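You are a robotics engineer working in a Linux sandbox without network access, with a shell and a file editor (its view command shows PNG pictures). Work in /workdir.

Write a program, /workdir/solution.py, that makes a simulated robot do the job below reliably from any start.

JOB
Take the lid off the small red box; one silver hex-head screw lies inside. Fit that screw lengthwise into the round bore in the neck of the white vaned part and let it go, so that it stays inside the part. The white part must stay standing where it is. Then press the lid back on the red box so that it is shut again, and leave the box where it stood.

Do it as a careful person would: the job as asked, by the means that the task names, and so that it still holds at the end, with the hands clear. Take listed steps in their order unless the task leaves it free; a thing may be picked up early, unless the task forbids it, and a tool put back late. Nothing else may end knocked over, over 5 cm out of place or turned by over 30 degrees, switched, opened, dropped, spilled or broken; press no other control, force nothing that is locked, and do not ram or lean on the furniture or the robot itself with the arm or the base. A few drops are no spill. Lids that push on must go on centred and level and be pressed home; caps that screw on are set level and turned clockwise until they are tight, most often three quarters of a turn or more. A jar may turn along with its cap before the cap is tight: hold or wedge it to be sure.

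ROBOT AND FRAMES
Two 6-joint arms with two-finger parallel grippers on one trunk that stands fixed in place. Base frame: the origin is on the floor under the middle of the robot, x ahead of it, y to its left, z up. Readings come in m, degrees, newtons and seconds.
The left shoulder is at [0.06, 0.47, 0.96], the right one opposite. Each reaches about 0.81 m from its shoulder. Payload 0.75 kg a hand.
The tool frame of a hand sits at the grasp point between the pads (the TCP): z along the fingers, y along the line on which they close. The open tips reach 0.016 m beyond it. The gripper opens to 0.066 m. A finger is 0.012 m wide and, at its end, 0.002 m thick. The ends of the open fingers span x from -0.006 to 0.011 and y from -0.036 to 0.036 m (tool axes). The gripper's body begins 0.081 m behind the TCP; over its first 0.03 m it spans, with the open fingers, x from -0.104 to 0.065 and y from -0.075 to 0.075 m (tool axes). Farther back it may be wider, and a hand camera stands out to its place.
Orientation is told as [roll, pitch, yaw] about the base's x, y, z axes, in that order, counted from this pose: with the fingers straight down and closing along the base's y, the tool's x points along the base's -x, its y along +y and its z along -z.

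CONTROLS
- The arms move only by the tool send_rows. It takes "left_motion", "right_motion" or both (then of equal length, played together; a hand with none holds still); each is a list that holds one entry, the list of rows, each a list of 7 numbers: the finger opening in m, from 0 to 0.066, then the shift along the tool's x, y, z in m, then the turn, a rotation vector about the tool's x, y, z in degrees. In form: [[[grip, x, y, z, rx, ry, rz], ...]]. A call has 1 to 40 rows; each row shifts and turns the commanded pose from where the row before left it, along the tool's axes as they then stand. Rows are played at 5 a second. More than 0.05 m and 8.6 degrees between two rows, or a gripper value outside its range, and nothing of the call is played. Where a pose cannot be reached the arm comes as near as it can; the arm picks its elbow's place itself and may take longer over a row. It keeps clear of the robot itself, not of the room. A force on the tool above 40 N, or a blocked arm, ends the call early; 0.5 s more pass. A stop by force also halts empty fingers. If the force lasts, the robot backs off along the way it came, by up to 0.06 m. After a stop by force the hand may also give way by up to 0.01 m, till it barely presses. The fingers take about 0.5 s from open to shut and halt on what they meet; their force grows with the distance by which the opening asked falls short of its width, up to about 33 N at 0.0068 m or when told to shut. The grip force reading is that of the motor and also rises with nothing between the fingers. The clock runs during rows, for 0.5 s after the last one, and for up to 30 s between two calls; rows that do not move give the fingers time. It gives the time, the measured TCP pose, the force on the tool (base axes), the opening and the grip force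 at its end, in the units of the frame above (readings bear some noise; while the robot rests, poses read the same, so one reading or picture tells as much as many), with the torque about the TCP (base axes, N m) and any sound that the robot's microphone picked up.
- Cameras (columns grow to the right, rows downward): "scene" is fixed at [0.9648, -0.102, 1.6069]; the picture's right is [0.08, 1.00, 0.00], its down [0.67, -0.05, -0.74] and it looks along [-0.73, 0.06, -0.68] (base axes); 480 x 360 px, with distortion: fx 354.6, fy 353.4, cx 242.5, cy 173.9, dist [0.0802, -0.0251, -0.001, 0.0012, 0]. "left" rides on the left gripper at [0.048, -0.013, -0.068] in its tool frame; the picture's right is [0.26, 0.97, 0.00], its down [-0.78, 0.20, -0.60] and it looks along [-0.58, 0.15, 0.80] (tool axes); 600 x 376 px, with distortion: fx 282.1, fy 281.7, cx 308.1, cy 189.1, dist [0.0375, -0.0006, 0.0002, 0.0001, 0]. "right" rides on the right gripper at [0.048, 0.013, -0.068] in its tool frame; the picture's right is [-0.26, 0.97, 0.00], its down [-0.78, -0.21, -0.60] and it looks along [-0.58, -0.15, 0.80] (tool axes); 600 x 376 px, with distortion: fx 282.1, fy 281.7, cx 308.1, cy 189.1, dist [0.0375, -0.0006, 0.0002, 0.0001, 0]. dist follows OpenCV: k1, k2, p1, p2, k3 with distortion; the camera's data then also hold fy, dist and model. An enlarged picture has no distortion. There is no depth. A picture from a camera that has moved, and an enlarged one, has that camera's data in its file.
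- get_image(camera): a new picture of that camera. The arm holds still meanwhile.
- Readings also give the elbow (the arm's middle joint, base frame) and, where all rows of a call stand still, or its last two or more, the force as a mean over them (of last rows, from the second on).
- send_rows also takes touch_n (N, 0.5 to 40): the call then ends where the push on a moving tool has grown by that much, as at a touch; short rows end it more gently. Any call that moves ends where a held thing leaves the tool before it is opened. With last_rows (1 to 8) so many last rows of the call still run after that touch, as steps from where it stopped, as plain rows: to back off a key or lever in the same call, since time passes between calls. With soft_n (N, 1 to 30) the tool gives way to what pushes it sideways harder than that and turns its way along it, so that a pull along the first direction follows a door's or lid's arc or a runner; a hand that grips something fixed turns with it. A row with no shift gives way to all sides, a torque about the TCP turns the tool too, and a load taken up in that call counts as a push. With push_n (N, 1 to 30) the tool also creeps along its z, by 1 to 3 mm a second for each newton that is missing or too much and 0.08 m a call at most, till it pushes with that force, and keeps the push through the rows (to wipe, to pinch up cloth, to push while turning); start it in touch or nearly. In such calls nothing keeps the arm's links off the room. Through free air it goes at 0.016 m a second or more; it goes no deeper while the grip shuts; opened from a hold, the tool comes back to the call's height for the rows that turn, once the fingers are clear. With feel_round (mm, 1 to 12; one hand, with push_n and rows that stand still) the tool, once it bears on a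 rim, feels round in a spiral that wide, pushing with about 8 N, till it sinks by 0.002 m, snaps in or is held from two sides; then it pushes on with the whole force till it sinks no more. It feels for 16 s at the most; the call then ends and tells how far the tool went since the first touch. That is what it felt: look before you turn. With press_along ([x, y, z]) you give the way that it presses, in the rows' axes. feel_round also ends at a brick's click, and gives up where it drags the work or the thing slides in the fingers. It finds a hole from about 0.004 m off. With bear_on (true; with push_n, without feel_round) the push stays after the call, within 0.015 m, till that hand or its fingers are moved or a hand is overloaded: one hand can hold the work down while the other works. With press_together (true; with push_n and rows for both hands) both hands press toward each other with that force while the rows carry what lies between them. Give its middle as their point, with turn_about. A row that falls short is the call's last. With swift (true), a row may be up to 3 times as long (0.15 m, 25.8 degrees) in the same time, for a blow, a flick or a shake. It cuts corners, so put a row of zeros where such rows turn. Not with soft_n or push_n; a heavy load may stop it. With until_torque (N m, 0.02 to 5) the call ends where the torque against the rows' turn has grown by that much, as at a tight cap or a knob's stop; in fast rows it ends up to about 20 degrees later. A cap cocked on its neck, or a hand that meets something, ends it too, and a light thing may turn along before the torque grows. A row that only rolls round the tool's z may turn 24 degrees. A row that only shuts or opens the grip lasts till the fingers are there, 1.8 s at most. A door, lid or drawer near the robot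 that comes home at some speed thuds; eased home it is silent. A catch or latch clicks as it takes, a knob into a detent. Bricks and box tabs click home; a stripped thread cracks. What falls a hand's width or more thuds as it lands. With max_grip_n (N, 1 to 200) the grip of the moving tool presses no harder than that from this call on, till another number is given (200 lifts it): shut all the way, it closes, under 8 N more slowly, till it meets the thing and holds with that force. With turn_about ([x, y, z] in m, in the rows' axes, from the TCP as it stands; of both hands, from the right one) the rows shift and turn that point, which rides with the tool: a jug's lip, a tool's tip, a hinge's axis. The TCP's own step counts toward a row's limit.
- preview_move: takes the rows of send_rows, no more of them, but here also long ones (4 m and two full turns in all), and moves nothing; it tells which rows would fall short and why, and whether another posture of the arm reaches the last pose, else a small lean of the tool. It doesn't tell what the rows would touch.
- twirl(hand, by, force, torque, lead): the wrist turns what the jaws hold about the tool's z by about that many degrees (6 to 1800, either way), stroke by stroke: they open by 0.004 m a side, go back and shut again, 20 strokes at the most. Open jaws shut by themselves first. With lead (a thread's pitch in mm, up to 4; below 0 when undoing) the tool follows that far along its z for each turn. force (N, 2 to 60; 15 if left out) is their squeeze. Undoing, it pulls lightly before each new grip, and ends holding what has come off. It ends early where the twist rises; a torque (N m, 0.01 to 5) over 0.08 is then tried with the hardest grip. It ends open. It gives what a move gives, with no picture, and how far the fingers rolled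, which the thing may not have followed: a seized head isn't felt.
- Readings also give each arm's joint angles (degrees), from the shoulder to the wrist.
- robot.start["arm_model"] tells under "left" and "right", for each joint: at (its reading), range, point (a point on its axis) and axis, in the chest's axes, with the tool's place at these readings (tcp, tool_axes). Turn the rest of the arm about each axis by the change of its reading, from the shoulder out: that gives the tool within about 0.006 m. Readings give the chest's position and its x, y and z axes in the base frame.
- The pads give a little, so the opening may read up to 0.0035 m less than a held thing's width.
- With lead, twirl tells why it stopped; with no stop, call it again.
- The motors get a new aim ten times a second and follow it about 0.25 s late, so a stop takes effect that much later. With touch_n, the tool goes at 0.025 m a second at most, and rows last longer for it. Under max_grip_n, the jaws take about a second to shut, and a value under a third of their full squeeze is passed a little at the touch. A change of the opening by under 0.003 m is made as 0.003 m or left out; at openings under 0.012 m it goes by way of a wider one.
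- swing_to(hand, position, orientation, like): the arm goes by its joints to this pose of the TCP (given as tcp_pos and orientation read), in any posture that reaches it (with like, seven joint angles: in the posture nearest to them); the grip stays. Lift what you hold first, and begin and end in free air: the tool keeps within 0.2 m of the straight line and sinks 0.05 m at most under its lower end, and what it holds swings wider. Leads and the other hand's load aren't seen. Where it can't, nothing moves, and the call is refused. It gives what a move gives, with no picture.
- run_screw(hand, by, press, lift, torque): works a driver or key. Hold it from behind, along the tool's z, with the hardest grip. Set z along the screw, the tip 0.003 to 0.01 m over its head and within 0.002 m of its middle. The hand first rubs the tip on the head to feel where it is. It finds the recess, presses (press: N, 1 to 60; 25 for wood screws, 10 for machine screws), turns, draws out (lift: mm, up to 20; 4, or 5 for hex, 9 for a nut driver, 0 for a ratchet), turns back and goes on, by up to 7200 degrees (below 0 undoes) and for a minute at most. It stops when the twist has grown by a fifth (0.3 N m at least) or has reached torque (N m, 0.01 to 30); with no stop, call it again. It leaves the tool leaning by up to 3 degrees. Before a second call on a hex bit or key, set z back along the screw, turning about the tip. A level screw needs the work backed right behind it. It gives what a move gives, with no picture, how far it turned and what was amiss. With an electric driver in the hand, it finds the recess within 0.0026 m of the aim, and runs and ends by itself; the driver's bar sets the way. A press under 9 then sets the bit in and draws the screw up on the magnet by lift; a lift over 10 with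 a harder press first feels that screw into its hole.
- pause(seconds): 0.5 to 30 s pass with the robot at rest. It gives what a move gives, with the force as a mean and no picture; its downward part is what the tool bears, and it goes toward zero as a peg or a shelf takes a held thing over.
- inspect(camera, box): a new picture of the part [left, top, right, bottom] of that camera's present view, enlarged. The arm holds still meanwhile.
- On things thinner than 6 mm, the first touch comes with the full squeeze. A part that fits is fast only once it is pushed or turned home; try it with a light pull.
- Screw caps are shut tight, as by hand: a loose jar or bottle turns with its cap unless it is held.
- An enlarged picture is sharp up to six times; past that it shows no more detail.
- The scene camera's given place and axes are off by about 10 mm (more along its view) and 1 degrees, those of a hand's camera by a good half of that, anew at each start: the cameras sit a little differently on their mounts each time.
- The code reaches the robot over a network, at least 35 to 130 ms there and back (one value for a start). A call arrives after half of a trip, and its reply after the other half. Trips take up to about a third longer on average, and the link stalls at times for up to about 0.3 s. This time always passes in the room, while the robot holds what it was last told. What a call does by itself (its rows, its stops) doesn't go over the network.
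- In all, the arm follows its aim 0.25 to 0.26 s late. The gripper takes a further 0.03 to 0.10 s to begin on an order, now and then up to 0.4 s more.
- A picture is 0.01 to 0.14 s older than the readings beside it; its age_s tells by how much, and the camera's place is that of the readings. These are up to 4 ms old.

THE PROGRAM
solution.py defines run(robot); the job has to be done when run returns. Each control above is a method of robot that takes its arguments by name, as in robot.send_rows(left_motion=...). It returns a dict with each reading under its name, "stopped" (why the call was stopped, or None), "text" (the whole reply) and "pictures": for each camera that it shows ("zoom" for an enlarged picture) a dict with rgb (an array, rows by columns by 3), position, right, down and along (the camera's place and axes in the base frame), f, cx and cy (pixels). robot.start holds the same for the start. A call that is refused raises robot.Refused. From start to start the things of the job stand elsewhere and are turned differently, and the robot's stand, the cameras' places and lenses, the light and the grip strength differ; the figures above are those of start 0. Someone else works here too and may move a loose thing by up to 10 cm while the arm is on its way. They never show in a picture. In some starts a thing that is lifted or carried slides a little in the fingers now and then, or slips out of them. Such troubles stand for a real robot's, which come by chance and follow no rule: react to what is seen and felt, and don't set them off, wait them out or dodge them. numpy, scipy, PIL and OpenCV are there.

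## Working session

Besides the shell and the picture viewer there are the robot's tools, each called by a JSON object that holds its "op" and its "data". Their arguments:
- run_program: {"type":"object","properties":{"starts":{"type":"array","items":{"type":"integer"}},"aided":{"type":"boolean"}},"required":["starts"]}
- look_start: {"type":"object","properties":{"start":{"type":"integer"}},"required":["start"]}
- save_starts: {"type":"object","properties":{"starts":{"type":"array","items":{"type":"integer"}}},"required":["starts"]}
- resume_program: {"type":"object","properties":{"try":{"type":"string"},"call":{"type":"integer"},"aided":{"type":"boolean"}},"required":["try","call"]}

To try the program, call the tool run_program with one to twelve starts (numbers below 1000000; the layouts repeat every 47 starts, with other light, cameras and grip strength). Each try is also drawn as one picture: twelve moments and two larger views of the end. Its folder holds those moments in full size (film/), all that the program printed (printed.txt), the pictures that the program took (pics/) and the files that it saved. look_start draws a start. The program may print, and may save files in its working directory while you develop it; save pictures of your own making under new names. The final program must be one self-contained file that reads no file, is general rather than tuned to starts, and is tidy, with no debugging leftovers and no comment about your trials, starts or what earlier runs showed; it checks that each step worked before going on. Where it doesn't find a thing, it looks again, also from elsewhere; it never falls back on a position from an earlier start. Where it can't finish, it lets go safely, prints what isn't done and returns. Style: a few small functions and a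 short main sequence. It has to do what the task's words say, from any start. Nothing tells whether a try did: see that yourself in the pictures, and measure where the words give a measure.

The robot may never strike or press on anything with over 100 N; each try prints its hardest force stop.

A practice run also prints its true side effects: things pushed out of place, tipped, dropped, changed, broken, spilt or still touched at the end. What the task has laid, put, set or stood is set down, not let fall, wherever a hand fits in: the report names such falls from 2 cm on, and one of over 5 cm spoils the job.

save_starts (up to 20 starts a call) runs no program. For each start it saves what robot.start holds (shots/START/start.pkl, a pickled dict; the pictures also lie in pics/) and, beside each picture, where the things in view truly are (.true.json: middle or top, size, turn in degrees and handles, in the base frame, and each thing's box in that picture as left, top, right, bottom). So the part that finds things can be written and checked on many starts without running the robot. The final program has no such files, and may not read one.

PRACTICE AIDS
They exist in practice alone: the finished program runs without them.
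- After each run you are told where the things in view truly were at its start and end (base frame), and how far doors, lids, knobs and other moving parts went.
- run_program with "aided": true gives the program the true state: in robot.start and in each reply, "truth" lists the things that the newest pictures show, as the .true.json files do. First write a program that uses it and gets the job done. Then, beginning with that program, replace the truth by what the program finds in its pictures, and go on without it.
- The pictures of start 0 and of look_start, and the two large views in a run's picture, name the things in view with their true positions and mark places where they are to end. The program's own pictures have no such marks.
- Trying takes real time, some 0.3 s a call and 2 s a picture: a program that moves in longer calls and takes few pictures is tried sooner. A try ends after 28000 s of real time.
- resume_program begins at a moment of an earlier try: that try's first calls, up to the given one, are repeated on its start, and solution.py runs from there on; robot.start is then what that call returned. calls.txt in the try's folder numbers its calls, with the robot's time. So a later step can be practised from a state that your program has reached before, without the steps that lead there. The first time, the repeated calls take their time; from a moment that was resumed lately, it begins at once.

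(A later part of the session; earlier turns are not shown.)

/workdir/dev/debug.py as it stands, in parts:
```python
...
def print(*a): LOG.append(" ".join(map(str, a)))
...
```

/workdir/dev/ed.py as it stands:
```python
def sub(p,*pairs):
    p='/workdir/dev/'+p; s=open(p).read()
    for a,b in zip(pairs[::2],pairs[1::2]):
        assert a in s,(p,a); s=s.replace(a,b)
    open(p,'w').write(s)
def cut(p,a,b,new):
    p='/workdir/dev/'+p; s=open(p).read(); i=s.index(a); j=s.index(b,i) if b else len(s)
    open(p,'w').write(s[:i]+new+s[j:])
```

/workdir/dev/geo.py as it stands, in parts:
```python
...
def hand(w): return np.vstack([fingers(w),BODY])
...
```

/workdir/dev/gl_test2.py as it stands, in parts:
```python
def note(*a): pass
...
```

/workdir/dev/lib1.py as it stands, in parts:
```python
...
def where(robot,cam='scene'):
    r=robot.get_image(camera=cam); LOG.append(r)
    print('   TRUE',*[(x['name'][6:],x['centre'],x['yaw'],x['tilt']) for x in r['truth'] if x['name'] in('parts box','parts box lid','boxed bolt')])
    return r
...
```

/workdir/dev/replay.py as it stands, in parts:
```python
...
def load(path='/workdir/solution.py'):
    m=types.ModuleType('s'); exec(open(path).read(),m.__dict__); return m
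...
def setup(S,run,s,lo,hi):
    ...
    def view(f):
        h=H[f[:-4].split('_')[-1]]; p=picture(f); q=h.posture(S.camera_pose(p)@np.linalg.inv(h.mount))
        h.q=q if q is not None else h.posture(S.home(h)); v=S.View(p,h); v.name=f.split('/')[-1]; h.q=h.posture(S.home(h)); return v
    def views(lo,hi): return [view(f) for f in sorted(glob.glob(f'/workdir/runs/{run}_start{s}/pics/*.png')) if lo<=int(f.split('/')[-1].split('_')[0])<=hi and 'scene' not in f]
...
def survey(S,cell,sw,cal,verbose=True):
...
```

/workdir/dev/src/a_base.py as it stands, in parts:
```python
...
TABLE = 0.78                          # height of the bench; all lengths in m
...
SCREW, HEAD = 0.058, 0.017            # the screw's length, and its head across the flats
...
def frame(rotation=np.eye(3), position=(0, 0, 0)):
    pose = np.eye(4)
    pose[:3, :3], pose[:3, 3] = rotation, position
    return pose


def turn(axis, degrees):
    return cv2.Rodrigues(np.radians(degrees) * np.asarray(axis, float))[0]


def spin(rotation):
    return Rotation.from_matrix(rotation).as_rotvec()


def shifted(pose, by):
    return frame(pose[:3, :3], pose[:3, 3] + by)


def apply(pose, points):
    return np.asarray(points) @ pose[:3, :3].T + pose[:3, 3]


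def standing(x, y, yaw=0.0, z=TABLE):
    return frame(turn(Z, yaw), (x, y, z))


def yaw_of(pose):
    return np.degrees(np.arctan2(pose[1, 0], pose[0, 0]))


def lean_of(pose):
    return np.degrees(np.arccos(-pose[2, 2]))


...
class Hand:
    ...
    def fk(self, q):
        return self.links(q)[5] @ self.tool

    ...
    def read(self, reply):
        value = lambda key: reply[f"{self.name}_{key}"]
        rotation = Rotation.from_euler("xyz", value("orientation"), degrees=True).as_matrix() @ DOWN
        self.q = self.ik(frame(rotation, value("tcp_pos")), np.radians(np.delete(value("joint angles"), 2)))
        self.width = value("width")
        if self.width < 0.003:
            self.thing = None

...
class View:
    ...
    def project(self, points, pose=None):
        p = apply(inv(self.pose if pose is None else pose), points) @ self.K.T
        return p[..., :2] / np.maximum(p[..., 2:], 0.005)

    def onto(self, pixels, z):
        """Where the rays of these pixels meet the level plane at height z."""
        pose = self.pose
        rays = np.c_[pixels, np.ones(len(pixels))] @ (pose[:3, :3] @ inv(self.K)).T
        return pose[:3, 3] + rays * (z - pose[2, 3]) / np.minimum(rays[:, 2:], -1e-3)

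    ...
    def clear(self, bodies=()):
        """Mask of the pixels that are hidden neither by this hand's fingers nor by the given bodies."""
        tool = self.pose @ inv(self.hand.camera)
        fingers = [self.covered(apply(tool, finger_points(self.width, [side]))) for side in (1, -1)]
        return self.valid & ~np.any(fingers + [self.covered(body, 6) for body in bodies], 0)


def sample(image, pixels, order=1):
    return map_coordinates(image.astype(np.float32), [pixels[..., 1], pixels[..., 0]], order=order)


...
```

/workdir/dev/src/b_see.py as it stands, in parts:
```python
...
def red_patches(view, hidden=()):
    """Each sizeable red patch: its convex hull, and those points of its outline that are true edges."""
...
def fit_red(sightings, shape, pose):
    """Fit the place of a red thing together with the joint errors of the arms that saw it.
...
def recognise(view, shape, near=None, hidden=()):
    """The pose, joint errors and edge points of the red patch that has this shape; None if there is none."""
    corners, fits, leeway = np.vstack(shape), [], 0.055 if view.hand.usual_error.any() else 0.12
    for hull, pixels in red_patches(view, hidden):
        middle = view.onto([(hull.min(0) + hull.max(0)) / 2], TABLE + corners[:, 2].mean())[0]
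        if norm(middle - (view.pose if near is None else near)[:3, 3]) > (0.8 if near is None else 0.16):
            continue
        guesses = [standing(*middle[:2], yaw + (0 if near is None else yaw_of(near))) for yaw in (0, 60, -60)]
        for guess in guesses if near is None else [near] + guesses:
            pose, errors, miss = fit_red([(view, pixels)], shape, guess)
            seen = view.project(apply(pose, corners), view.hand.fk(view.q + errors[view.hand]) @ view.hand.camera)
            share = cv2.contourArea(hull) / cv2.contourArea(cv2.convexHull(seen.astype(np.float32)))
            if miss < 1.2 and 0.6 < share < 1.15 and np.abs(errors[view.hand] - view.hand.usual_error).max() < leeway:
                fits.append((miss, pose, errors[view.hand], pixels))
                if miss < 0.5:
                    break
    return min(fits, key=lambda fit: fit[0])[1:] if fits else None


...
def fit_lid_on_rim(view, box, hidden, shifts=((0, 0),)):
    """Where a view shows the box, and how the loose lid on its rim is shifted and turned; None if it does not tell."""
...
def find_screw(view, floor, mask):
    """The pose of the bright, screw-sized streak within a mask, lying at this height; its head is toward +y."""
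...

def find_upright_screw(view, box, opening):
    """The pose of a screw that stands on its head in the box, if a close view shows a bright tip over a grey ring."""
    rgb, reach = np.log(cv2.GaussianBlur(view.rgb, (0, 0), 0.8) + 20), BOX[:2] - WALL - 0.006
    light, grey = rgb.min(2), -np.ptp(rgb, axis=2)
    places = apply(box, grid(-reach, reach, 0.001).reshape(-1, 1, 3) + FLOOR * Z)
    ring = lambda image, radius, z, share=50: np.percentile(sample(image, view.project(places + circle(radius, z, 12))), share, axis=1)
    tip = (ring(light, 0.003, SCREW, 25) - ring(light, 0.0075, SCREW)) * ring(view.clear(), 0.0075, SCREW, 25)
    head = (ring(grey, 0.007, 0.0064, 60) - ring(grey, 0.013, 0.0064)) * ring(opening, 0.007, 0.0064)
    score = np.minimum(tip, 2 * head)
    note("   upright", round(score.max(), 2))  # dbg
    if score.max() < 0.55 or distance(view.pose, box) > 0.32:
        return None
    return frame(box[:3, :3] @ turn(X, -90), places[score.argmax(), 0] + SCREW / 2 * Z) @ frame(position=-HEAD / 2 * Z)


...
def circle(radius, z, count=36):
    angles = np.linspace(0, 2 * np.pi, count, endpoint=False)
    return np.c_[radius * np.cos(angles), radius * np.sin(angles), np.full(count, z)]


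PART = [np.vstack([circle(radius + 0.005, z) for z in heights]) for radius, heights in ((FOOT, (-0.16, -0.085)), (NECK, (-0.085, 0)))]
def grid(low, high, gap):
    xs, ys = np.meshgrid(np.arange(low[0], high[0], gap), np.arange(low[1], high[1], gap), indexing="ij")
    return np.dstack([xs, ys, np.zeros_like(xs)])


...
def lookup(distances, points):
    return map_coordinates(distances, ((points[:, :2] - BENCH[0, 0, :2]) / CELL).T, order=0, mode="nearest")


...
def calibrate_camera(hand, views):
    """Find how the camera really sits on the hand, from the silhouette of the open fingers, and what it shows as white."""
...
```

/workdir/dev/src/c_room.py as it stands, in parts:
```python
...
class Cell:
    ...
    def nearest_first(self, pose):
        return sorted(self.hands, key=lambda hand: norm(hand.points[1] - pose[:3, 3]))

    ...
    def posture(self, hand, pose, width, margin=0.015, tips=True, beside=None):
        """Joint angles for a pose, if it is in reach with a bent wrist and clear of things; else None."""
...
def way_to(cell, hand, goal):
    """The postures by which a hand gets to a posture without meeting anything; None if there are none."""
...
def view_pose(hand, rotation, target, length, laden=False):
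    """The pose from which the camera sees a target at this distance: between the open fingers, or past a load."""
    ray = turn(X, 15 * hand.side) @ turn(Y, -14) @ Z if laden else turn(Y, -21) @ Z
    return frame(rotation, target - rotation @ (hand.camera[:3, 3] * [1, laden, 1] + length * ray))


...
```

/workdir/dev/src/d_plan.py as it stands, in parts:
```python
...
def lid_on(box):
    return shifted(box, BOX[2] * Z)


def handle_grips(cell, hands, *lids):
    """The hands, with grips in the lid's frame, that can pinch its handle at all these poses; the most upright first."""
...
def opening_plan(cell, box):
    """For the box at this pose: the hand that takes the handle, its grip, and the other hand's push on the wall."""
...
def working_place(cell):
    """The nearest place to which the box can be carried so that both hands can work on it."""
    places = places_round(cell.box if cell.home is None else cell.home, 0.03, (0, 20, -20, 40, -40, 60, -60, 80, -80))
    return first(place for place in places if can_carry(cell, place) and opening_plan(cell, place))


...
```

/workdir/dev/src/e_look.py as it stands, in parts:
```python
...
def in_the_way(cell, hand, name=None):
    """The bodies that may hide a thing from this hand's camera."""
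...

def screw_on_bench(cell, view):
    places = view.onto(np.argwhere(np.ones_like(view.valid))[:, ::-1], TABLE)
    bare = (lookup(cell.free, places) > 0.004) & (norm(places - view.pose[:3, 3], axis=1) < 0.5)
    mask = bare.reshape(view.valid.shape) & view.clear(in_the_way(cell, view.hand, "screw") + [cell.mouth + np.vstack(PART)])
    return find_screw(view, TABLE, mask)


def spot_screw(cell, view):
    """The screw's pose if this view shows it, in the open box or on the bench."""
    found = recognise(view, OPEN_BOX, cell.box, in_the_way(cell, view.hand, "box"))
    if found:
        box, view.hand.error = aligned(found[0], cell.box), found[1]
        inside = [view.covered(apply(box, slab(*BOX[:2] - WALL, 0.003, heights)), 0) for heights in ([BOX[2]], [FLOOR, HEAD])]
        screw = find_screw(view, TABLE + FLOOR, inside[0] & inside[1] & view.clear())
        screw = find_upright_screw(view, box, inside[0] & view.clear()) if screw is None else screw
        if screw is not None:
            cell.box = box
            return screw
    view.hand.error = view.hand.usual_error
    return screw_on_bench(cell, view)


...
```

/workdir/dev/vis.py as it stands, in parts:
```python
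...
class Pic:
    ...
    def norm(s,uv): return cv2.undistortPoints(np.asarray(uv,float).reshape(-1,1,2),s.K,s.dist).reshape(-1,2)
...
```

```bash
cd /workdir/dev && cat > r323.py <<'E'
from replay import *
S=load(); cell,views=setup(S,142,323,0,0)
L=cell.hands[0]
for lo,hi in ((1,19),(1,75),(1,135)):
    sw=[v for v in views(lo,hi) if abs(v.pose[2,3]-1.158)<0.03 and v.hand is L]
    S.calibrate_camera(L,sw); d=np.linalg.inv(L.mount)@L.camera
    print([v.name for v in sw],(d[:3,3]*1e3).round(1),np.degrees(S.spin(d[:3,:3])).round(2))
sw=views(1,19); S.calibrate_camera(L,[v for v in sw if v.hand is L])
near=S.standing(.43,.052,0)
for v in views(1,40):
    if v.hand is not L: continue
    for hull,px in S.red_patches(v):
        pose,err,miss=S.fit_red([(v,px)],S.SHUT_BOX,near)
        seen=v.project(S.apply(pose,np.vstack(S.SHUT_BOX)),L.fk(v.q+err[L])@L.camera)
        print(v.name,len(px),pose[:2,3].round(3),round(S.yaw_of(pose)),np.degrees(err[L]).round(1),round(miss,2),round(cv2.contourArea(hull)/cv2.contourArea(cv2.convexHull(seen.astype(np.float32))),2))
for v in sw:
    f=S.recognise(v,S.SHUT_BOX); print(v.name,f and (f[0][:2,3],S.yaw_of(f[0]),np.degrees(f[1]).round(1)))
E
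cat > r313.py <<'E'
from replay import *
S=load(); cell,views=setup(S,142,313,0,0)
survey(S,cell,views(1,19),views(20,60),False)
cell.home=cell.box
place=S.working_place(cell); print(place[:2,3],S.yaw_of(place))
cell.box=place; print([x if not hasattr(x,'name') else x.name for x in S.opening_plan(cell,place)])
for v in views(109,135):
    f=S.recognise(v,S.SHUT_BOX,place); print(v.name,f and (f[0][:2,3],S.yaw_of(f[0])))
cell.shut=False
for dx,dy in ((0,0),(0,-.01),(0.01,0),(-.01,0)):
    cell.box=S.shifted(place,np.array([dx,dy,0]))
    print('box',dx,dy,[h.name for h in cell.nearest_first(cell.box)])
    for h,g in list(S.handle_grips(cell,cell.nearest_first(cell.box),S.lid_on(cell.box)))[:3]:
        R=(cell.box@g)[:3,:3]; out=[]
        for L in (0.17,0.2):
            p=S.view_pose(h,R,S.apply(cell.box,0.035*S.Z),L); q=h.posture(p)
            out.append((q is not None, cell.posture(h,p,S.OPEN) is not None, S.way_to(cell,h,q) is not None))
        print(h.name,round(S.lean_of(g)),out)
cell.box=place
for v in views(209,216)+views(228,228):
    f=S.fit_lid_on_rim(v,cell.box,[],((0, 0), (0.02, 0), (-0.02, 0), (0, 0.02), (0, -0.02)))
    print(v.name,f and (f[0][:2,3],S.yaw_of(f[0]),f[1][:2,3],S.yaw_of(f[1])))
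E
(time python3 r313.py) > r313.txt 2>&1 & (time python3 r323.py) > r323.txt 2>&1; wait; cat r313.txt r323.txt; cd ..; python3 - <<'E'
import cv2,numpy as np
r='/workdir/runs/142_start313/pics/'
cv2.imwrite('/workdir/dev/v.png',np.vstack([np.hstack([cv2.imread(r+a) for a in p]) for p in (('109_right.png','135_left.png'),('209_left.png','216_left.png'))]))
E
```

```text
[ 0.42663974 -0.00422571] 20.332388061393743
['right', array([[-0.9781476 ,  0.        ,  0.20791169,  0.00127115],
       [ 0.        ,  1.        ,  0.        ,  0.        ],
       [-0.20791169,  0.        , -0.9781476 ,  0.02194892],
       [ 0.        ,  0.        ,  0.        ,  1.        ]]), array([[ 0.46848939,  0.78018707,  0.41451879,  0.00210466],
       [ 0.62507557,  0.03885748, -0.77959645,  0.06910346],
       [-0.62433823,  0.62433823, -0.46947156,  0.05750096],
       [ 0.        ,  0.        ,  0.        ,  1.        ]]), array([-0., -1., -0.])]
109_right.png (array([ 4.27709005e-01, -8.54461346e-05]), np.float64(20.27015267690366))
119_left.png (array([0.42887781, 0.00198834]), np.float64(20.182967308218863))
135_left.png (array([0.42369285, 0.00220322]), np.float64(20.185206857572634))
box 0 0 ['right', 'left']
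right 12 [(True, True, True), (True, True, True)]
right 12 [(True, True, True), (True, True, True)]
right 24 [(True, True, True), (True, True, True)]
box 0 -0.01 ['right', 'left']
right 12 [(True, True, True), (True, True, True)]
right 12 [(True, True, True), (True, True, True)]
right 24 [(True, True, True), (True, True, True)]
box 0.01 0 ['right', 'left']
right 12 [(True, True, True), (True, True, True)]
right 12 [(True, True, True), (False, False, False)]
right 24 [(True, True, True), (True, True, True)]
box -0.01 0 ['right', 'left']
right 12 [(True, True, True), (True, True, True)]
right 12 [(True, True, True), (True, True, True)]
right 24 [(True, True, True), (True, True, True)]
209_left.png (array([ 0.43825361, -0.02644071]), np.float64(51.642152193902696), array([0.00044784, 0.01212714]), np.float64(-7.024084249464976))
212_left.png (array([ 0.43668019, -0.02833025]), np.float64(51.54768492511788), array([0.00014481, 0.01272823]), np.float64(-7.115596702700548))
216_left.png (array([ 0.4398602 , -0.02616532]), np.float64(50.3964770089087), array([0.00076286, 0.0130376 ]), np.float64(-6.123968656864789))
228_right.png (array([ 0.43807245, -0.02654698]), np.float64(51.351637903653085), array([-0.00041128,  0.01340836]), np.float64(-6.76545639646224))

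real	0m14.066s
user	0m14.453s
sys	0m0.147s
['005_left.png', '007_left.png', '010_left.png'] [-2.9 -4.5  9.1] [-0.16  0.47  0.85]
['005_left.png', '007_left.png', '010_left.png', '065_left.png', '067_left.png'] [-2.9 -4.5  9.1] [-0.16  0.46  0.86]
['005_left.png', '007_left.png', '010_left.png', '065_left.png', '067_left.png', '113_left.png', '115_left.png', '117_left.png'] [-3.  -4.5  9.2] [-0.17  0.56  0.88]
005_left.png 109 [0.414 0.018] -7 [-0.3 -0.1  0.1  6.4  0.2  0.1] 0.28 0.99
007_left.png 76 [0.417 0.022] -6 [-0.3 -0.1 -0.   5.3 -0.1  0.1] 0.25 0.12
007_left.png 46 [ 0.52  -0.179] -21 [  0.1   0.4   0.3  10.3 -15.8  -0. ] 0.5 0.14
010_left.png 99 [ 0.46  -0.081] -7 [  0.1  -0.   18.5  17.  -29.4  -0.1] 0.42 0.62
023_left.png 128 [0.405 0.022] -6 [-0.3 -0.1 -0.   8.5  0.5  0.2] 0.21 0.99
026_left.png 116 [0.413 0.025] -7 [-0.3 -0.4  0.   7.3  0.7  0.1] 0.29 0.96
030_left.png 128 [0.418 0.028] -1 [-0.3  0.7  0.2 11.5  0.4  0.6] 0.24 0.99
036_left.png 126 [0.413 0.028] -3 [-0.3 -0.4 -0.5 10.8  0.1  0.1] 0.18 0.99
005_left.png (array([0.41427657, 0.01820883]), np.float64(-6.68878375012508), array([-0.3, -0.1,  0.1,  6.4,  0.2,  0.1]))
007_left.png None
010_left.png None
014_right.png (array([0.413513  , 0.05117096]), np.float64(4.690706625719741), array([ 0.2, -0.9, -0.2, -1. ,  1.7, -0. ]))
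016_right.png (array([0.40210939, 0.0672648 ]), np.float64(4.7733503682551435), array([ 0. , -0.5, -0.2,  0.1, -0. , -0. ]))
019_right.png None

real	0m4.556s
user	0m3.744s
sys	0m0.203s
```

View /workdir/dev/v.png

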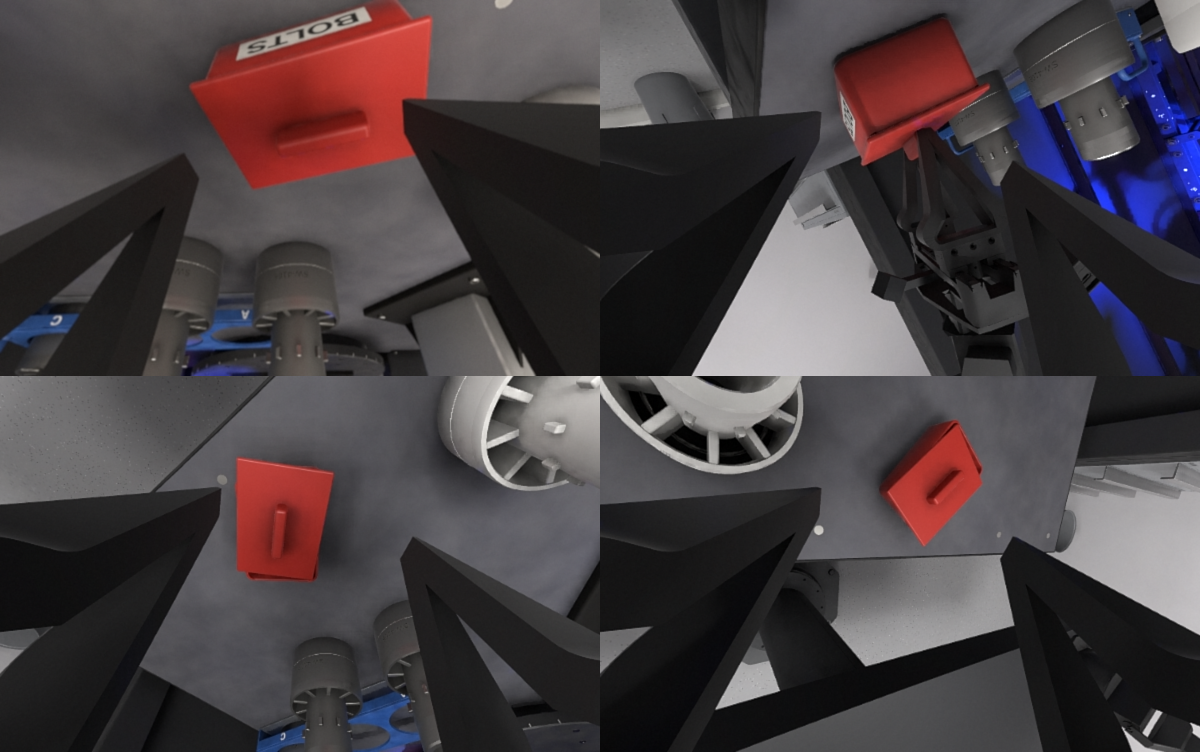

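```bash
cd /workdir/dev && cat > r320.py <<'E'
from replay import *
S=load(); cell,views=setup(S,142,320,0,0)
fs=sorted(glob.glob('/workdir/runs/142_start320/pics/*.png')); print([f.split('/')[-1][:-4] for f in fs if 'scene' not in f])
survey(S,cell,views(1,19),views(20,62),False)
print(cell.box[:2,3],cell.mouth)
tiles=[]
for v in views(230,999):
    p=v.project(np.array([[.373,-.063,.78],[.373,-.063,.838]])); c=p.mean(0).astype(int)
    if 30<c[0]<570 and 30<c[1]<346 and v.clear()[c[1],c[0]]:
        im=cv2.copyMakeBorder(v.rgb,60,60,60,60,cv2.BORDER_CONSTANT)[c[1]:c[1]+120,c[0]:c[0]+120]
        im=cv2.resize(np.clip(im,0,255).astype(np.uint8)[...,::-1],(200,200)); cv2.putText(im,v.name[:-4]+' %.2f'%S.norm(v.pose[:3,3]-[.373,-.063,.8]),(2,12),0,.45,(0,255,255),1); tiles.append(im)
tiles+=[np.zeros((200,200,3),np.uint8)]*(-len(tiles)%6)
cv2.imwrite('v.png',np.vstack([np.hstack(tiles[i:i+6]) for i in range(0,len(tiles),6)]))
E
python3 r320.py
```

```text
['000_left', '000_right', '005_left', '007_left', '010_left', '014_right', '016_right', '019_right', '023_left', '026_left', '030_left', '034_left', '038_left', '044_right', '047_right', '051_right', '055_right', '060_right', '065_left', '077_right', '111_left', '115_left', '134_left', '138_left', '162_right', '165_right', '194_right', '198_left', '221_left', '223_left', '226_left', '238_left', '242_left', '244_left', '246_left', '250_right', '252_right', '254_right', '258_left', '265_left', '267_left', '275_left', '278_left', '282_left', '285_left', '287_left', '290_right', '292_right', '294_right', '297_left', '299_left', '303_right', '305_right', '308_left', '310_left', '312_left', '315_right', '317_right', '320_right', '325_left', '327_left', '337_left', '351_left', '355_left', '357_left', '359_left', '362_right', '364_right',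 '367_right', '370_left', '372_left', '375_right', '377_right', '380_left', '382_left', '384_left', '388_right', '390_right', '392_right']
[0.38220284 0.07955332] [0.43764248 0.38147217 0.94      ]
```

View /workdir/dev/v.png

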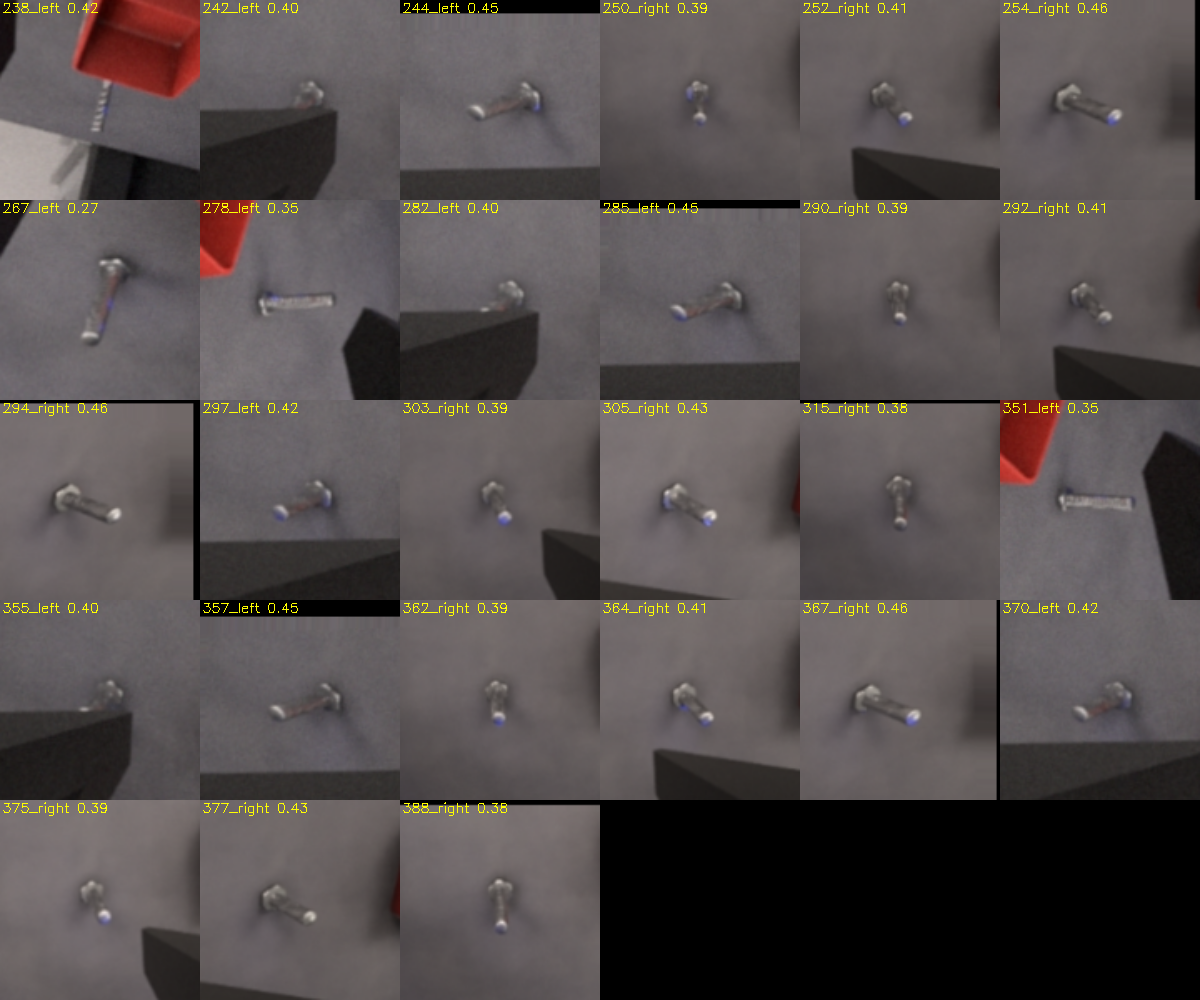

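{"op": "save_starts", "data": {"starts": [312,314,315,316,317,318,319,321,322]}}

```text
shots/312: start.pkl, pics/000_scene.true.json, pics/000_right.true.json, pics/000_left.true.json
shots/314: start.pkl, pics/000_scene.true.json, pics/000_right.true.json, pics/000_left.true.json
shots/315: start.pkl, pics/000_scene.true.json, pics/000_right.true.json, pics/000_left.true.json
shots/316: start.pkl, pics/000_scene.true.json, pics/000_right.true.json, pics/000_left.true.json
shots/317: start.pkl, pics/000_scene.true.json, pics/000_right.true.json, pics/000_left.true.json
shots/318: start.pkl, pics/000_scene.true.json, pics/000_right.true.json, pics/000_left.true.json
shots/319: start.pkl, pics/000_scene.true.json, pics/000_right.true.json, pics/000_left.true.json
shots/321: start.pkl, pics/000_scene.true.json, pics/000_right.true.json, pics/000_left.true.json
shots/322: start.pkl, pics/000_scene.true.json, pics/000_right.true.json, pics/000_left.true.json
```

```bash
cd /workdir/dev && cp -r src src_bak12 && cat ed.py && grep -n "dbg" src/*.py | cut -c1-190 && cat debug.py | head -80
```

```text
def sub(p,*pairs):
    p='/workdir/dev/'+p; s=open(p).read()
    for a,b in zip(pairs[::2],pairs[1::2]):
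        assert a in s,(p,a); s=s.replace(a,b)
    open(p,'w').write(s)
def cut(p,a,b,new):
    p='/workdir/dev/'+p; s=open(p).read(); i=s.index(a); j=s.index(b,i) if b else len(s)
    open(p,'w').write(s[:i]+new+s[j:])
src/b_see.py:112:    note("held lid", x[:3] * 1e3, np.degrees(x[3:]), np.percentile(np.abs(misses(x)), [50, 70, 90]))  # dbg
src/b_see.py:127:        note("   rim", x[:2] * 1e3, round(x[2], 1), x[3:6] * 1e3, np.degrees(x[6:]), len(pixels), round(miss, 2), true_offset(box))  # dbg
src/b_see.py:159:        note("   streak", round(high - low, 4), round(breadth, 4), len(points))  # dbg
src/b_see.py:164:            note("   head", round(head_sign(view, light, screw), 2))  # dbg
src/b_see.py:178:    note("   upright", round(score.max(), 2))  # dbg
src/b_see.py:225:        span < 0.2 and note("   no mouth", round(score, 2))  # dbg
src/b_see.py:229:    note("   mouth", mouth * 1e3, round(score, 2), round(share, 2), white)  # dbg
src/b_see.py:240:    note("   clutter", [int((sample(edges, pixels) > t).sum()) for t in (0.03, 0.05, 0.08, 0.12)])  # dbg
src/c_room.py:93:        gain.max() > 0.2 and note("    glance", int(gain.max() * 100), places[gain.argmax()] * 1e3, state()[-32:])  # dbg
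src/c_room.py:236:    len(way) > 1 and note("    route", hand.name, len(way))  # dbg
src/d_plan.py:17:        cell.caution < 1 and note("    caution", cell.caution, complaint)  # dbg
src/e_look.py:42:        note("poor sight", len(sightings))  # dbg
src/e_look.py:45:    note("calibrated", len(sightings), round(miss, 2), *[np.degrees(e) for e in errors.values()])  # dbg
src/e_look.py:134:    note("  located", name, hand.name, (found[0] - known)[:2, 3] * 1e3, round(twist, 1), np.degrees(found[1] - hand.usual_error), off_truth(name, found[0]))  # dbg
src/f_job.py:7:    note("  gripped", thing, hand.width, state())  # dbg
src/f_job.py:53:    note("  laid", hand.thing, (spot - cell.box)[:2, 3] * 1e3, state())  # dbg
src/f_job.py:69:    note("carry", hand.name, (place - cell.box)[:2, 3] * 1e3, round(yaw_of(inv(cell.box) @ place)))  # dbg
src/f_job.py:89:    note("  pry from", state())  # dbg
src/f_job.py:96:        note("  pry", force, aside, round(shift[2] * 1e3), (holder.pose - push)[:3, 3] @ np.array([inward, across, Z]).T * 1e3, state()[:64])  # dbg
src/f_job.py:100:    note("  drawing back", state()[:64])  # dbg
src/f_job.py:104:    note("  drawn back", state()[:64])  # dbg
src/f_job.py:117:    note("plan", lifter.name, np.degrees(holder.posture(cell.box @ push)), round(lean_of(push)), round(lean_of(grip)))  # dbg
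src/f_job.py:131:        note("  settled", (lifter.pose - held_at)[:3, 3] * 1e3, state()[:64])  # dbg
src/f_job.py:135:            note("  lifted", state())  # dbg
src/f_job.py:144:        cell.lid is not None and note("  found lid", off_truth("lid", cell.lid))  # dbg
src/f_job.py:167:    note("slide", hand.name, (place - cell.box)[:2, 3] * 1e3, round(yaw_of(inv(cell.box) @ place)), grip[:3, 3] * 1e3, round(lean_of(grip)))  # dbg
src/f_job.py:170:    note("  on wall", hand.width, state())  # dbg
src/f_job.py:179:    note("screw", box is not None, (inv(cell.box) @ screw)[:2, 3] * 1e3, round(yaw_of(inv(cell.box) @ screw), 1), state())  # dbg
src/f_job.py:199:    note("  at screw", hand.name, grip[:3, 3] * 1e3, grip[:3, 2] * 57, (hand.pose - goal)[:3, 3] * 1e3, state())  # dbg
src/f_job.py:222:    note("  over bore", state())  # dbg
src/f_job.py:225:    note("  in bore", hand.width, miss * 1e3, state())  # dbg
src/f_job.py:232:            note("  released", hand.width, state())  # dbg
src/f_job.py:253:    note("shutting", hand.name, round(lean_of(grip)))  # dbg
src/f_job.py:277:    note("  landed", (hand.pose - goal)[:3, 3] * 1e3, state()[:66])  # dbg
src/f_job.py:281:    note("  pressed", force, (hand.pose - goal)[:3, 3] * 1e3, state()[:66])  # dbg
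src/f_job.py:375:            note("done", step.__name__, state())  # dbg
src/f_job.py:379:            note("    ", state())  # dbg
src/f_job.py:386:    robot = watch(robot)  # dbg


import time, pickle
np.set_printoptions(precision=1, suppress=True, linewidth=220)
class Watch:
    def __init__(s, robot):
        s.robot, s.start, s.Refused, s.truth, s.t, s.n, s.pics = robot, robot.start, robot.Refused, {}, 0, 0, []
        s.states = {}; s.take(robot.start)
    def take(s, r):
        s.t = r.get("time_s", s.t)
        for k in s.truth: s.truth[k]["old"] = "~"
        for t in r.get("truth", []) or []: s.truth[t["name"]] = dict(t, old="")
        for l in r["text"].splitlines():
            if not l.startswith(("left_", "right_", "chest", "time_s", "truth", "arm_model")) and s.n and "picture" not in l and "joints allow" not in l and "so far" not in l and l != "taken": print("   TEXT", s.n, l[:260])
    def __getattr__(s, k):
        def f(**a):
            before = cell_state(); r = getattr(s.robot, k)(**a); s.n += 1; s.take(r); s.states[s.n] = dict(before, call=k, force=[r.get(h + "_contact_force") for h in ("left", "right")], truth={k: dict(v) for k, v in s.truth.items()}); return r
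        return f
def watch(robot):
    global W
    W = Watch(robot); return W
import builtins
LOG = []
def print(*a): LOG.append(" ".join(map(str, a)))
def note(*a): print("%3d" % W.n, *a)
_init = Cell.__init__
def _keep(self, robot):
    global CELL_; _init(self, robot); CELL_ = self
Cell.__init__ = _keep
def cell_state():
    c = CELL_
    return dict(box=c.box, lid=c.lid, mouth=c.mouth, shut=c.shut, home=c.home, hands=[dict(q=h.q, error=h.error, usual_error=h.usual_error, camera=h.camera, thing=h.thing, hold=h.hold, width=h.width, grip=h.grip) for h in c.hands])
def state():
    out = []
    for k, n in (("parts box", "B"), ("parts box lid", "L"), ("boxed bolt", "S"), ("calibration master", "W")):
        t = W.truth.get(k)
        if t: out.append("%s%s(%.1f %.1f %.1f y%d t%d)" % (n, t["old"], *(np.array(t["centre"]) * 1e3), t["yaw"], t["tilt"]))
    return " ".join(out)
def off_truth(name, pose):
    t = W.truth.get({"box": "parts box", "lid": "parts box lid"}[name])
    return t and ("off", (pose[:2, 3] - t["centre"][:2]) * 1e3)
def snapshot(cell, hand=None):
    if W.truth: W.get_image(camera=hand.name if hand else "scene")
_look = Hand.look
def _logged(self):
    p = self.call("get_image", camera=self.name)["pictures"][self.name]
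    W.pics.append(dict(n=W.n, hand=self.name, pic=p, q=self.q, width=self.width, error=self.error, usual=self.usual_error, camera=self.camera, truth={k: dict(v) for k, v in W.truth.items()}))
    return View(p, self)
Hand.look = _logged
_run = run
def run(robot):
    t = time.process_time()
    try: _run(robot)
    finally:
        print("cpu", round(time.process_time() - t), "sim", W.t, "calls", W.n)
        pickle.dump((dict(robot.start), W.pics), open("looks.pkl", "wb"))
        pickle.dump((W.states, CELL_.free, CELL_.tall), open("states.pkl", "wb"))
        open("log.txt", "w").write("\n".join(LOG) + "\n")
        builtins.print("\n".join(l[:110] for l in LOG if not l.lstrip()[:1].isdigit() and "TEXT" not in l), "|", state())
def true_offset(box):
    b, l = W.truth.get("parts box"), W.truth.get("parts box lid")
    return b and l and ("true", (box[:3, :3].T @ (np.array(l["centre"]) - b["centre"]))[:2] * 1e3, l["yaw"] - b["yaw"], l["tilt"])
```

```bash
cd /workdir/dev && cat > e20.py <<'E'
exec(open('/workdir/dev/ed.py').read())
sub('src/b_see.py',
'0.055 if view.hand.usual_error.any() else 0.12','0.055 if view.hand.usual_error.any() else 0.22',
'''def find_upright_screw(view, box, opening):''','''def upright_at(place, rotation=np.eye(3)):
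    """The pose of a screw that stands on its head at a place."""
    return frame(rotation @ turn(X, -90), place + SCREW / 2 * Z) @ frame(position=-HEAD / 2 * Z)


def find_upright_in_box(view, box, opening):''',
'''    return frame(box[:3, :3] @ turn(X, -90), places[score.argmax(), 0] + SCREW / 2 * Z) @ frame(position=-HEAD / 2 * Z)
''','''    return upright_at(places[score.argmax(), 0], box[:3, :3])


def find_upright_on_bench(view, places, mask):
    """The pose of a screw that stands on its head at one of these places, if it stands out from the smooth bench round it."""
    ring = lambda image, radius, z: sample(image, view.project(places[:, None] + circle(radius, z, 12)))
    light = np.log((view.grey + 20) / (cv2.medianBlur(view.grey.astype(np.uint8), 41) + 20.0))
    detail = np.where(mask, cv2.GaussianBlur(np.abs(light), (0, 0), 1), 0)
    places = places[sample(light * mask, view.project(places + SCREW * Z)) > 0.1]
    parts = [ring(detail, radius, z).mean(1) for radius, z in ((0.007, 0.005), (0.004, 0.025), (0.004, 0.042), (0.002, SCREW))]
    around = np.hstack([ring(np.where(mask, detail, 1), radius, z) for radius, z in ((0.019, 0.005), (0.013, SCREW + 0.005))])
    score = np.prod(parts, 0) ** 0.25 - 2 * np.sort(around)[:, 16]
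    note("   on bench", round(score.max(initial=0), 3))  # dbg
    return upright_at(places[score.argmax()]) if score.max(initial=0) > 0.06 else None
''')
sub('src/e_look.py','find_upright_screw(view, box','find_upright_in_box(view, box')
cut('src/e_look.py','def screw_on_bench','def spot_screw','''def screw_on_bench(cell, view):
    """The screw's pose if this view shows it lying or standing on the bench."""
    bare = lambda places, within: (lookup(cell.free, places) > 0.004) & (norm(places - view.pose[:3, 3], axis=1) < within)
    clear = view.clear(in_the_way(cell, view.hand, "screw") + [cell.mouth + np.vstack(PART)])
    seen = view.onto(np.argwhere(np.ones_like(clear))[:, ::-1], TABLE)
    lying = find_screw(view, TABLE, bare(seen, 0.5).reshape(clear.shape) & clear)
    places = grid(view.pose[:2, 3] - 0.3, view.pose[:2, 3] + 0.3, 0.0015).reshape(-1, 3) + TABLE * Z
    return find_upright_on_bench(view, places[bare(places, 0.45)], clear) if lying is None else lying


''')
E
python3 e20.py && cd .. && cat dev/src/[a-s]_*.py > dev/test_build.py && cd dev && cat > r_up.py <<'E'
from replay import *
import time
S=load('/workdir/dev/test_build.py'); last={}
S.note=lambda *a: last.__setitem__(a[0].strip(),a[1:]); S.true_offset=lambda b:0
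for s in map(int,sys.argv[1:]):
    cell,views=setup(S,142,s,0,0)
    vs=views(1,999); n=lambda v:int(v.name.split('_')[0])
    sc=min(int(f.split('/')[-1].split('_')[0]) for f in glob.glob(f'/workdir/runs/142_start{s}/pics/*scene.png') if '000_' not in f)
    survey(S,cell,vs[:6],vs[6:16],s==323)
    cell.lid=S.standing(.496,.185,0) if s==320 else None
    out=[]
    for v in (vs if s==320 else vs[:45]):
        last.clear(); t=time.time(); r=S.screw_on_bench(cell,v)
        if r is not None or last.get('on bench',[0])[0]>0.03: out.append((v.name[:-4],last.get('on bench',[None])[0],None if r is None else (S.apply(r,S.HEAD/2*S.Z)*1e3).round().astype(int).tolist(),round(time.time()-t,1)))
    print(s,len(vs)); [print('  ',*o) for o in out]
E
python3 r_up.py 320 > a.txt 2>&1 & python3 r_up.py 323 313 316 > b.txt 2>&1; wait; cat a.txt b.txt
```

```text
320 77
   005_left 0.143 [264, 136, 809] 0.2
   007_left 0.085 [265, 285, 809] 0.1
   010_left 0.065 [316, 417, 809] 0.0
   014_right 0.248 [263, -7, 809] 0.1
   016_right 0.214 [261, -156, 809] 0.2
   019_right 0.177 [260, -304, 809] 0.3
   023_left 0.072 [540, 277, 809] 0.3
   034_left 0.192 [246, 79, 809] 0.4
   038_left 0.348 [235, -39, 809] 0.4
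   047_right 0.314 [233, 46, 809] 0.4
   051_right 0.336 [273, 144, 809] 0.4
   060_right 0.166 [238, -137, 809] 0.4
   077_right 0.053 None 0.1
   111_left 0.05 None 0.1
   115_left 0.081 [260, 30, 809] 0.1
   134_left 0.045 None 0.1
   162_right None [386, -73, 788] 0.1
   165_right None [385, -71, 788] 0.0
   194_right None [382, -40, 788] 0.1
   198_left None [381, -38, 788] 0.1
   221_left 0.034 None 0.1
   226_left 0.122 [368, -58, 809] 0.1
   242_left 0.168 [265, 137, 809] 0.1
   244_left 0.099 [267, 285, 809] 0.1
   246_left 0.212 [265, 300, 809] 0.0
   250_right 0.134 [264, -4, 809] 0.0
   252_right 0.189 [260, -156, 809] 0.0
   254_right 0.167 [259, -303, 809] 0.0
   258_left 0.169 [244, 6, 809] 0.1
   265_left 0.252 [272, 8, 809] 0.1
   267_left 0.108 [372, -59, 809] 0.0
   275_left 0.112 [241, 84, 809] 0.0
   278_left 0.063 [364, -48, 809] 0.1
   282_left 0.174 [264, 137, 809] 0.0
   285_left 0.102 [266, 285, 809] 0.1
   287_left 0.229 [265, 300, 809] 0.1
   290_right 0.083 [264, -5, 809] 0.1
   292_right 0.192 [261, -156, 809] 0.1
   294_right 0.171 [259, -303, 809] 0.1
   297_left 0.271 [264, 145, 809] 0.1
   299_left 0.273 [265, 295, 809] 0.0
   303_right 0.163 [261, -146, 809] 0.1
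   305_right 0.134 [260, -296, 809] 0.1
   308_left 0.086 [376, -63, 809] 0.1
   312_left 0.046 None 0.1
   315_right 0.039 None 0.1
   317_right 0.067 [376, -67, 809] 0.0
   325_left 0.047 None 0.1
   351_left 0.076 [235, 101, 809] 0.1
   355_left 0.169 [265, 137, 809] 0.1
   357_left 0.111 [266, 285, 809] 0.1
   359_left 0.242 [264, 300, 809] 0.1
   362_right 0.15 [263, -6, 809] 0.0
   364_right 0.186 [261, -155, 809] 0.1
   367_right 0.177 [260, -303, 809] 0.1
   370_left 0.264 [264, 145, 809] 0.1
   372_left 0.266 [265, 294, 809] 0.1
   375_right 0.155 [262, -147, 809] 0.1
   377_right 0.142 [261, -297, 809] 0.0
   380_left 0.096 [376, -63, 809] 0.0
   382_left 0.034 None 0.0
   388_right 0.047 None 0.0
   390_right 0.066 [375, -66, 809] 0.0
023_left.png (array([0.405, 0.022]), -6, array([-0.3, -0.1, -0. ,  8.6,  0.6,  0.2]))
026_left.png (array([0.412, 0.024]), -7, array([-0.2, -0.4,  0.1,  7.3,  0.7,  0.1]))
030_left.png (array([0.416, 0.027]), -2, array([-0.1,  0.6,  0.2, 11.4,  0.6,  0.6]))
036_left.png (array([0.412, 0.027]), -3, array([-0.2, -0.5, -0.5, 10.8,  0.1,  0. ]))
040_left.png None
046_right.png (array([0.423, 0.058]), 4, array([ 0. ,  0.2,  0.1, -0.2, -0.6, -0.1]))
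049_right.png (array([0.438, 0.043]), 5, array([ 0.3,  0.2, -0. , -2.1, -0.4, -0.2]))
053_right.png (array([0.431, 0.059]), 4, array([ 0.1,  0.4, -0. ,  0.1, -0.9,  0.1]))
057_right.png (array([0.443, 0.046]), -1, array([ 0.3,  1.5,  0.2, -3.6, -0.1,  6.6]))
061_right.png (array([0.425, 0.055]), 1, array([ 0.1,  0.5,  0.7, -0.1,  0.3,  2.4]))
box [0.434 0.051] 0.267322848294253 miss 1.1094049885338926 [array([-2.7, -0.9,  0.7,  6.4,  0.3,  4.9]), array([ 0.4,  0.4, -0.1, -1.7, -0.6,  4.8])]
mouths [None, None, None, None, array([0.35297138, 0.18657897, 0.93871557]), array([0.35635139, 0.18735384, 0.93731862])] [np.float32(170.5925), np.float32(137.43867)]
323 157
   005_left 0.153 [310, 92, 809] 0.0
   007_left 0.047 None 0.1
   010_left 0.042 None 0.1
   014_right 0.103 [309, -50, 809] 0.0
   016_right 0.061 [308, -199, 809] 0.0
   019_right 0.062 [309, -214, 809] 0.0
   026_left 0.106 [593, 220, 809] 0.1
   049_right None [458, 252, 788] 0.0
   053_right 0.314 [323, 97, 809] 0.1
   065_left 0.109 [309, 100, 809] 0.0
   071_right 0.134 [308, -58, 809] 0.0
   073_right 0.133 [308, -207, 809] 0.0
   077_left 0.131 [567, 262, 809] 0.1
   085_left 0.293 [327, 89, 809] 0.1
   087_left 0.089 [610, 256, 809] 0.1
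   091_left 0.132 [607, 257, 809] 0.1
   095_right 0.126 [656, 63, 809] 0.1
   098_right None [477, 246, 788] 0.0
   102_right 0.037 None 0.1
   109_right 0.129 [648, 74, 809] 0.1
   113_left 0.069 [308, 88, 809] 0.0
   115_left 0.046 None 0.0
   117_left None [511, 279, 788] 0.0
   131_left 0.115 [593, 219, 809] 0.1
   149_right 0.106 [294, 18, 809] 0.1
   153_right 0.326 [323, 97, 809] 0.1
313 142
   010_left 0.032 None 0.0
   023_left 0.099 [338, -109, 809] 0.0
   036_left 0.313 [378, -47, 809] 0.0
   044_right 0.083 [338, 133, 809] 0.0
   056_right 0.062 [370, -75, 809] 0.0
   067_left 0.244 [380, 104, 809] 0.0
   103_right 0.1 [637, 222, 809] 0.0
   109_right 0.064 [397, -44, 809] 0.0
   135_left 0.137 [373, 30, 809] 0.1
   209_left 0.034 None 0.0
   230_right 0.041 None 0.0
   247_left 0.094 [396, -50, 809] 0.0
   256_right None [415, -49, 788] 0.0
   262_left 0.25 [381, 102, 809] 0.0
   268_left 0.032 None 0.0
316 34
   005_left 0.136 [308, 97, 809] 0.0
   007_left 0.111 [303, 244, 809] 0.0
   010_left 0.081 [301, 390, 809] 0.0
   014_right 0.105 [311, -46, 809] 0.0
   016_right 0.074 [312, -195, 809] 0.0
   019_right 0.053 None 0.0
   023_left 0.126 [297, -218, 809] 0.0
   032_left 0.035 None 0.0
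   050_right 0.041 None 0.0
   054_right 0.063 [310, -111, 809] 0.0
   070_right 0.032 None 0.0
   115_left 0.184 [562, 180, 809] 0.0
   129_left 0.222 [590, 133, 809] 0.0
   176_right 0.095 [298, -103, 809] 0.0
   203_right 0.112 [284, 261, 809] 0.1
   209_right 0.225 [409, 181, 809] 0.1
   222_right 0.209 [374, 192, 809] 0.1
   229_right 0.094 [585, -76, 809] 0.0
   240_right 0.1 [553, -189, 809] 0.0
```

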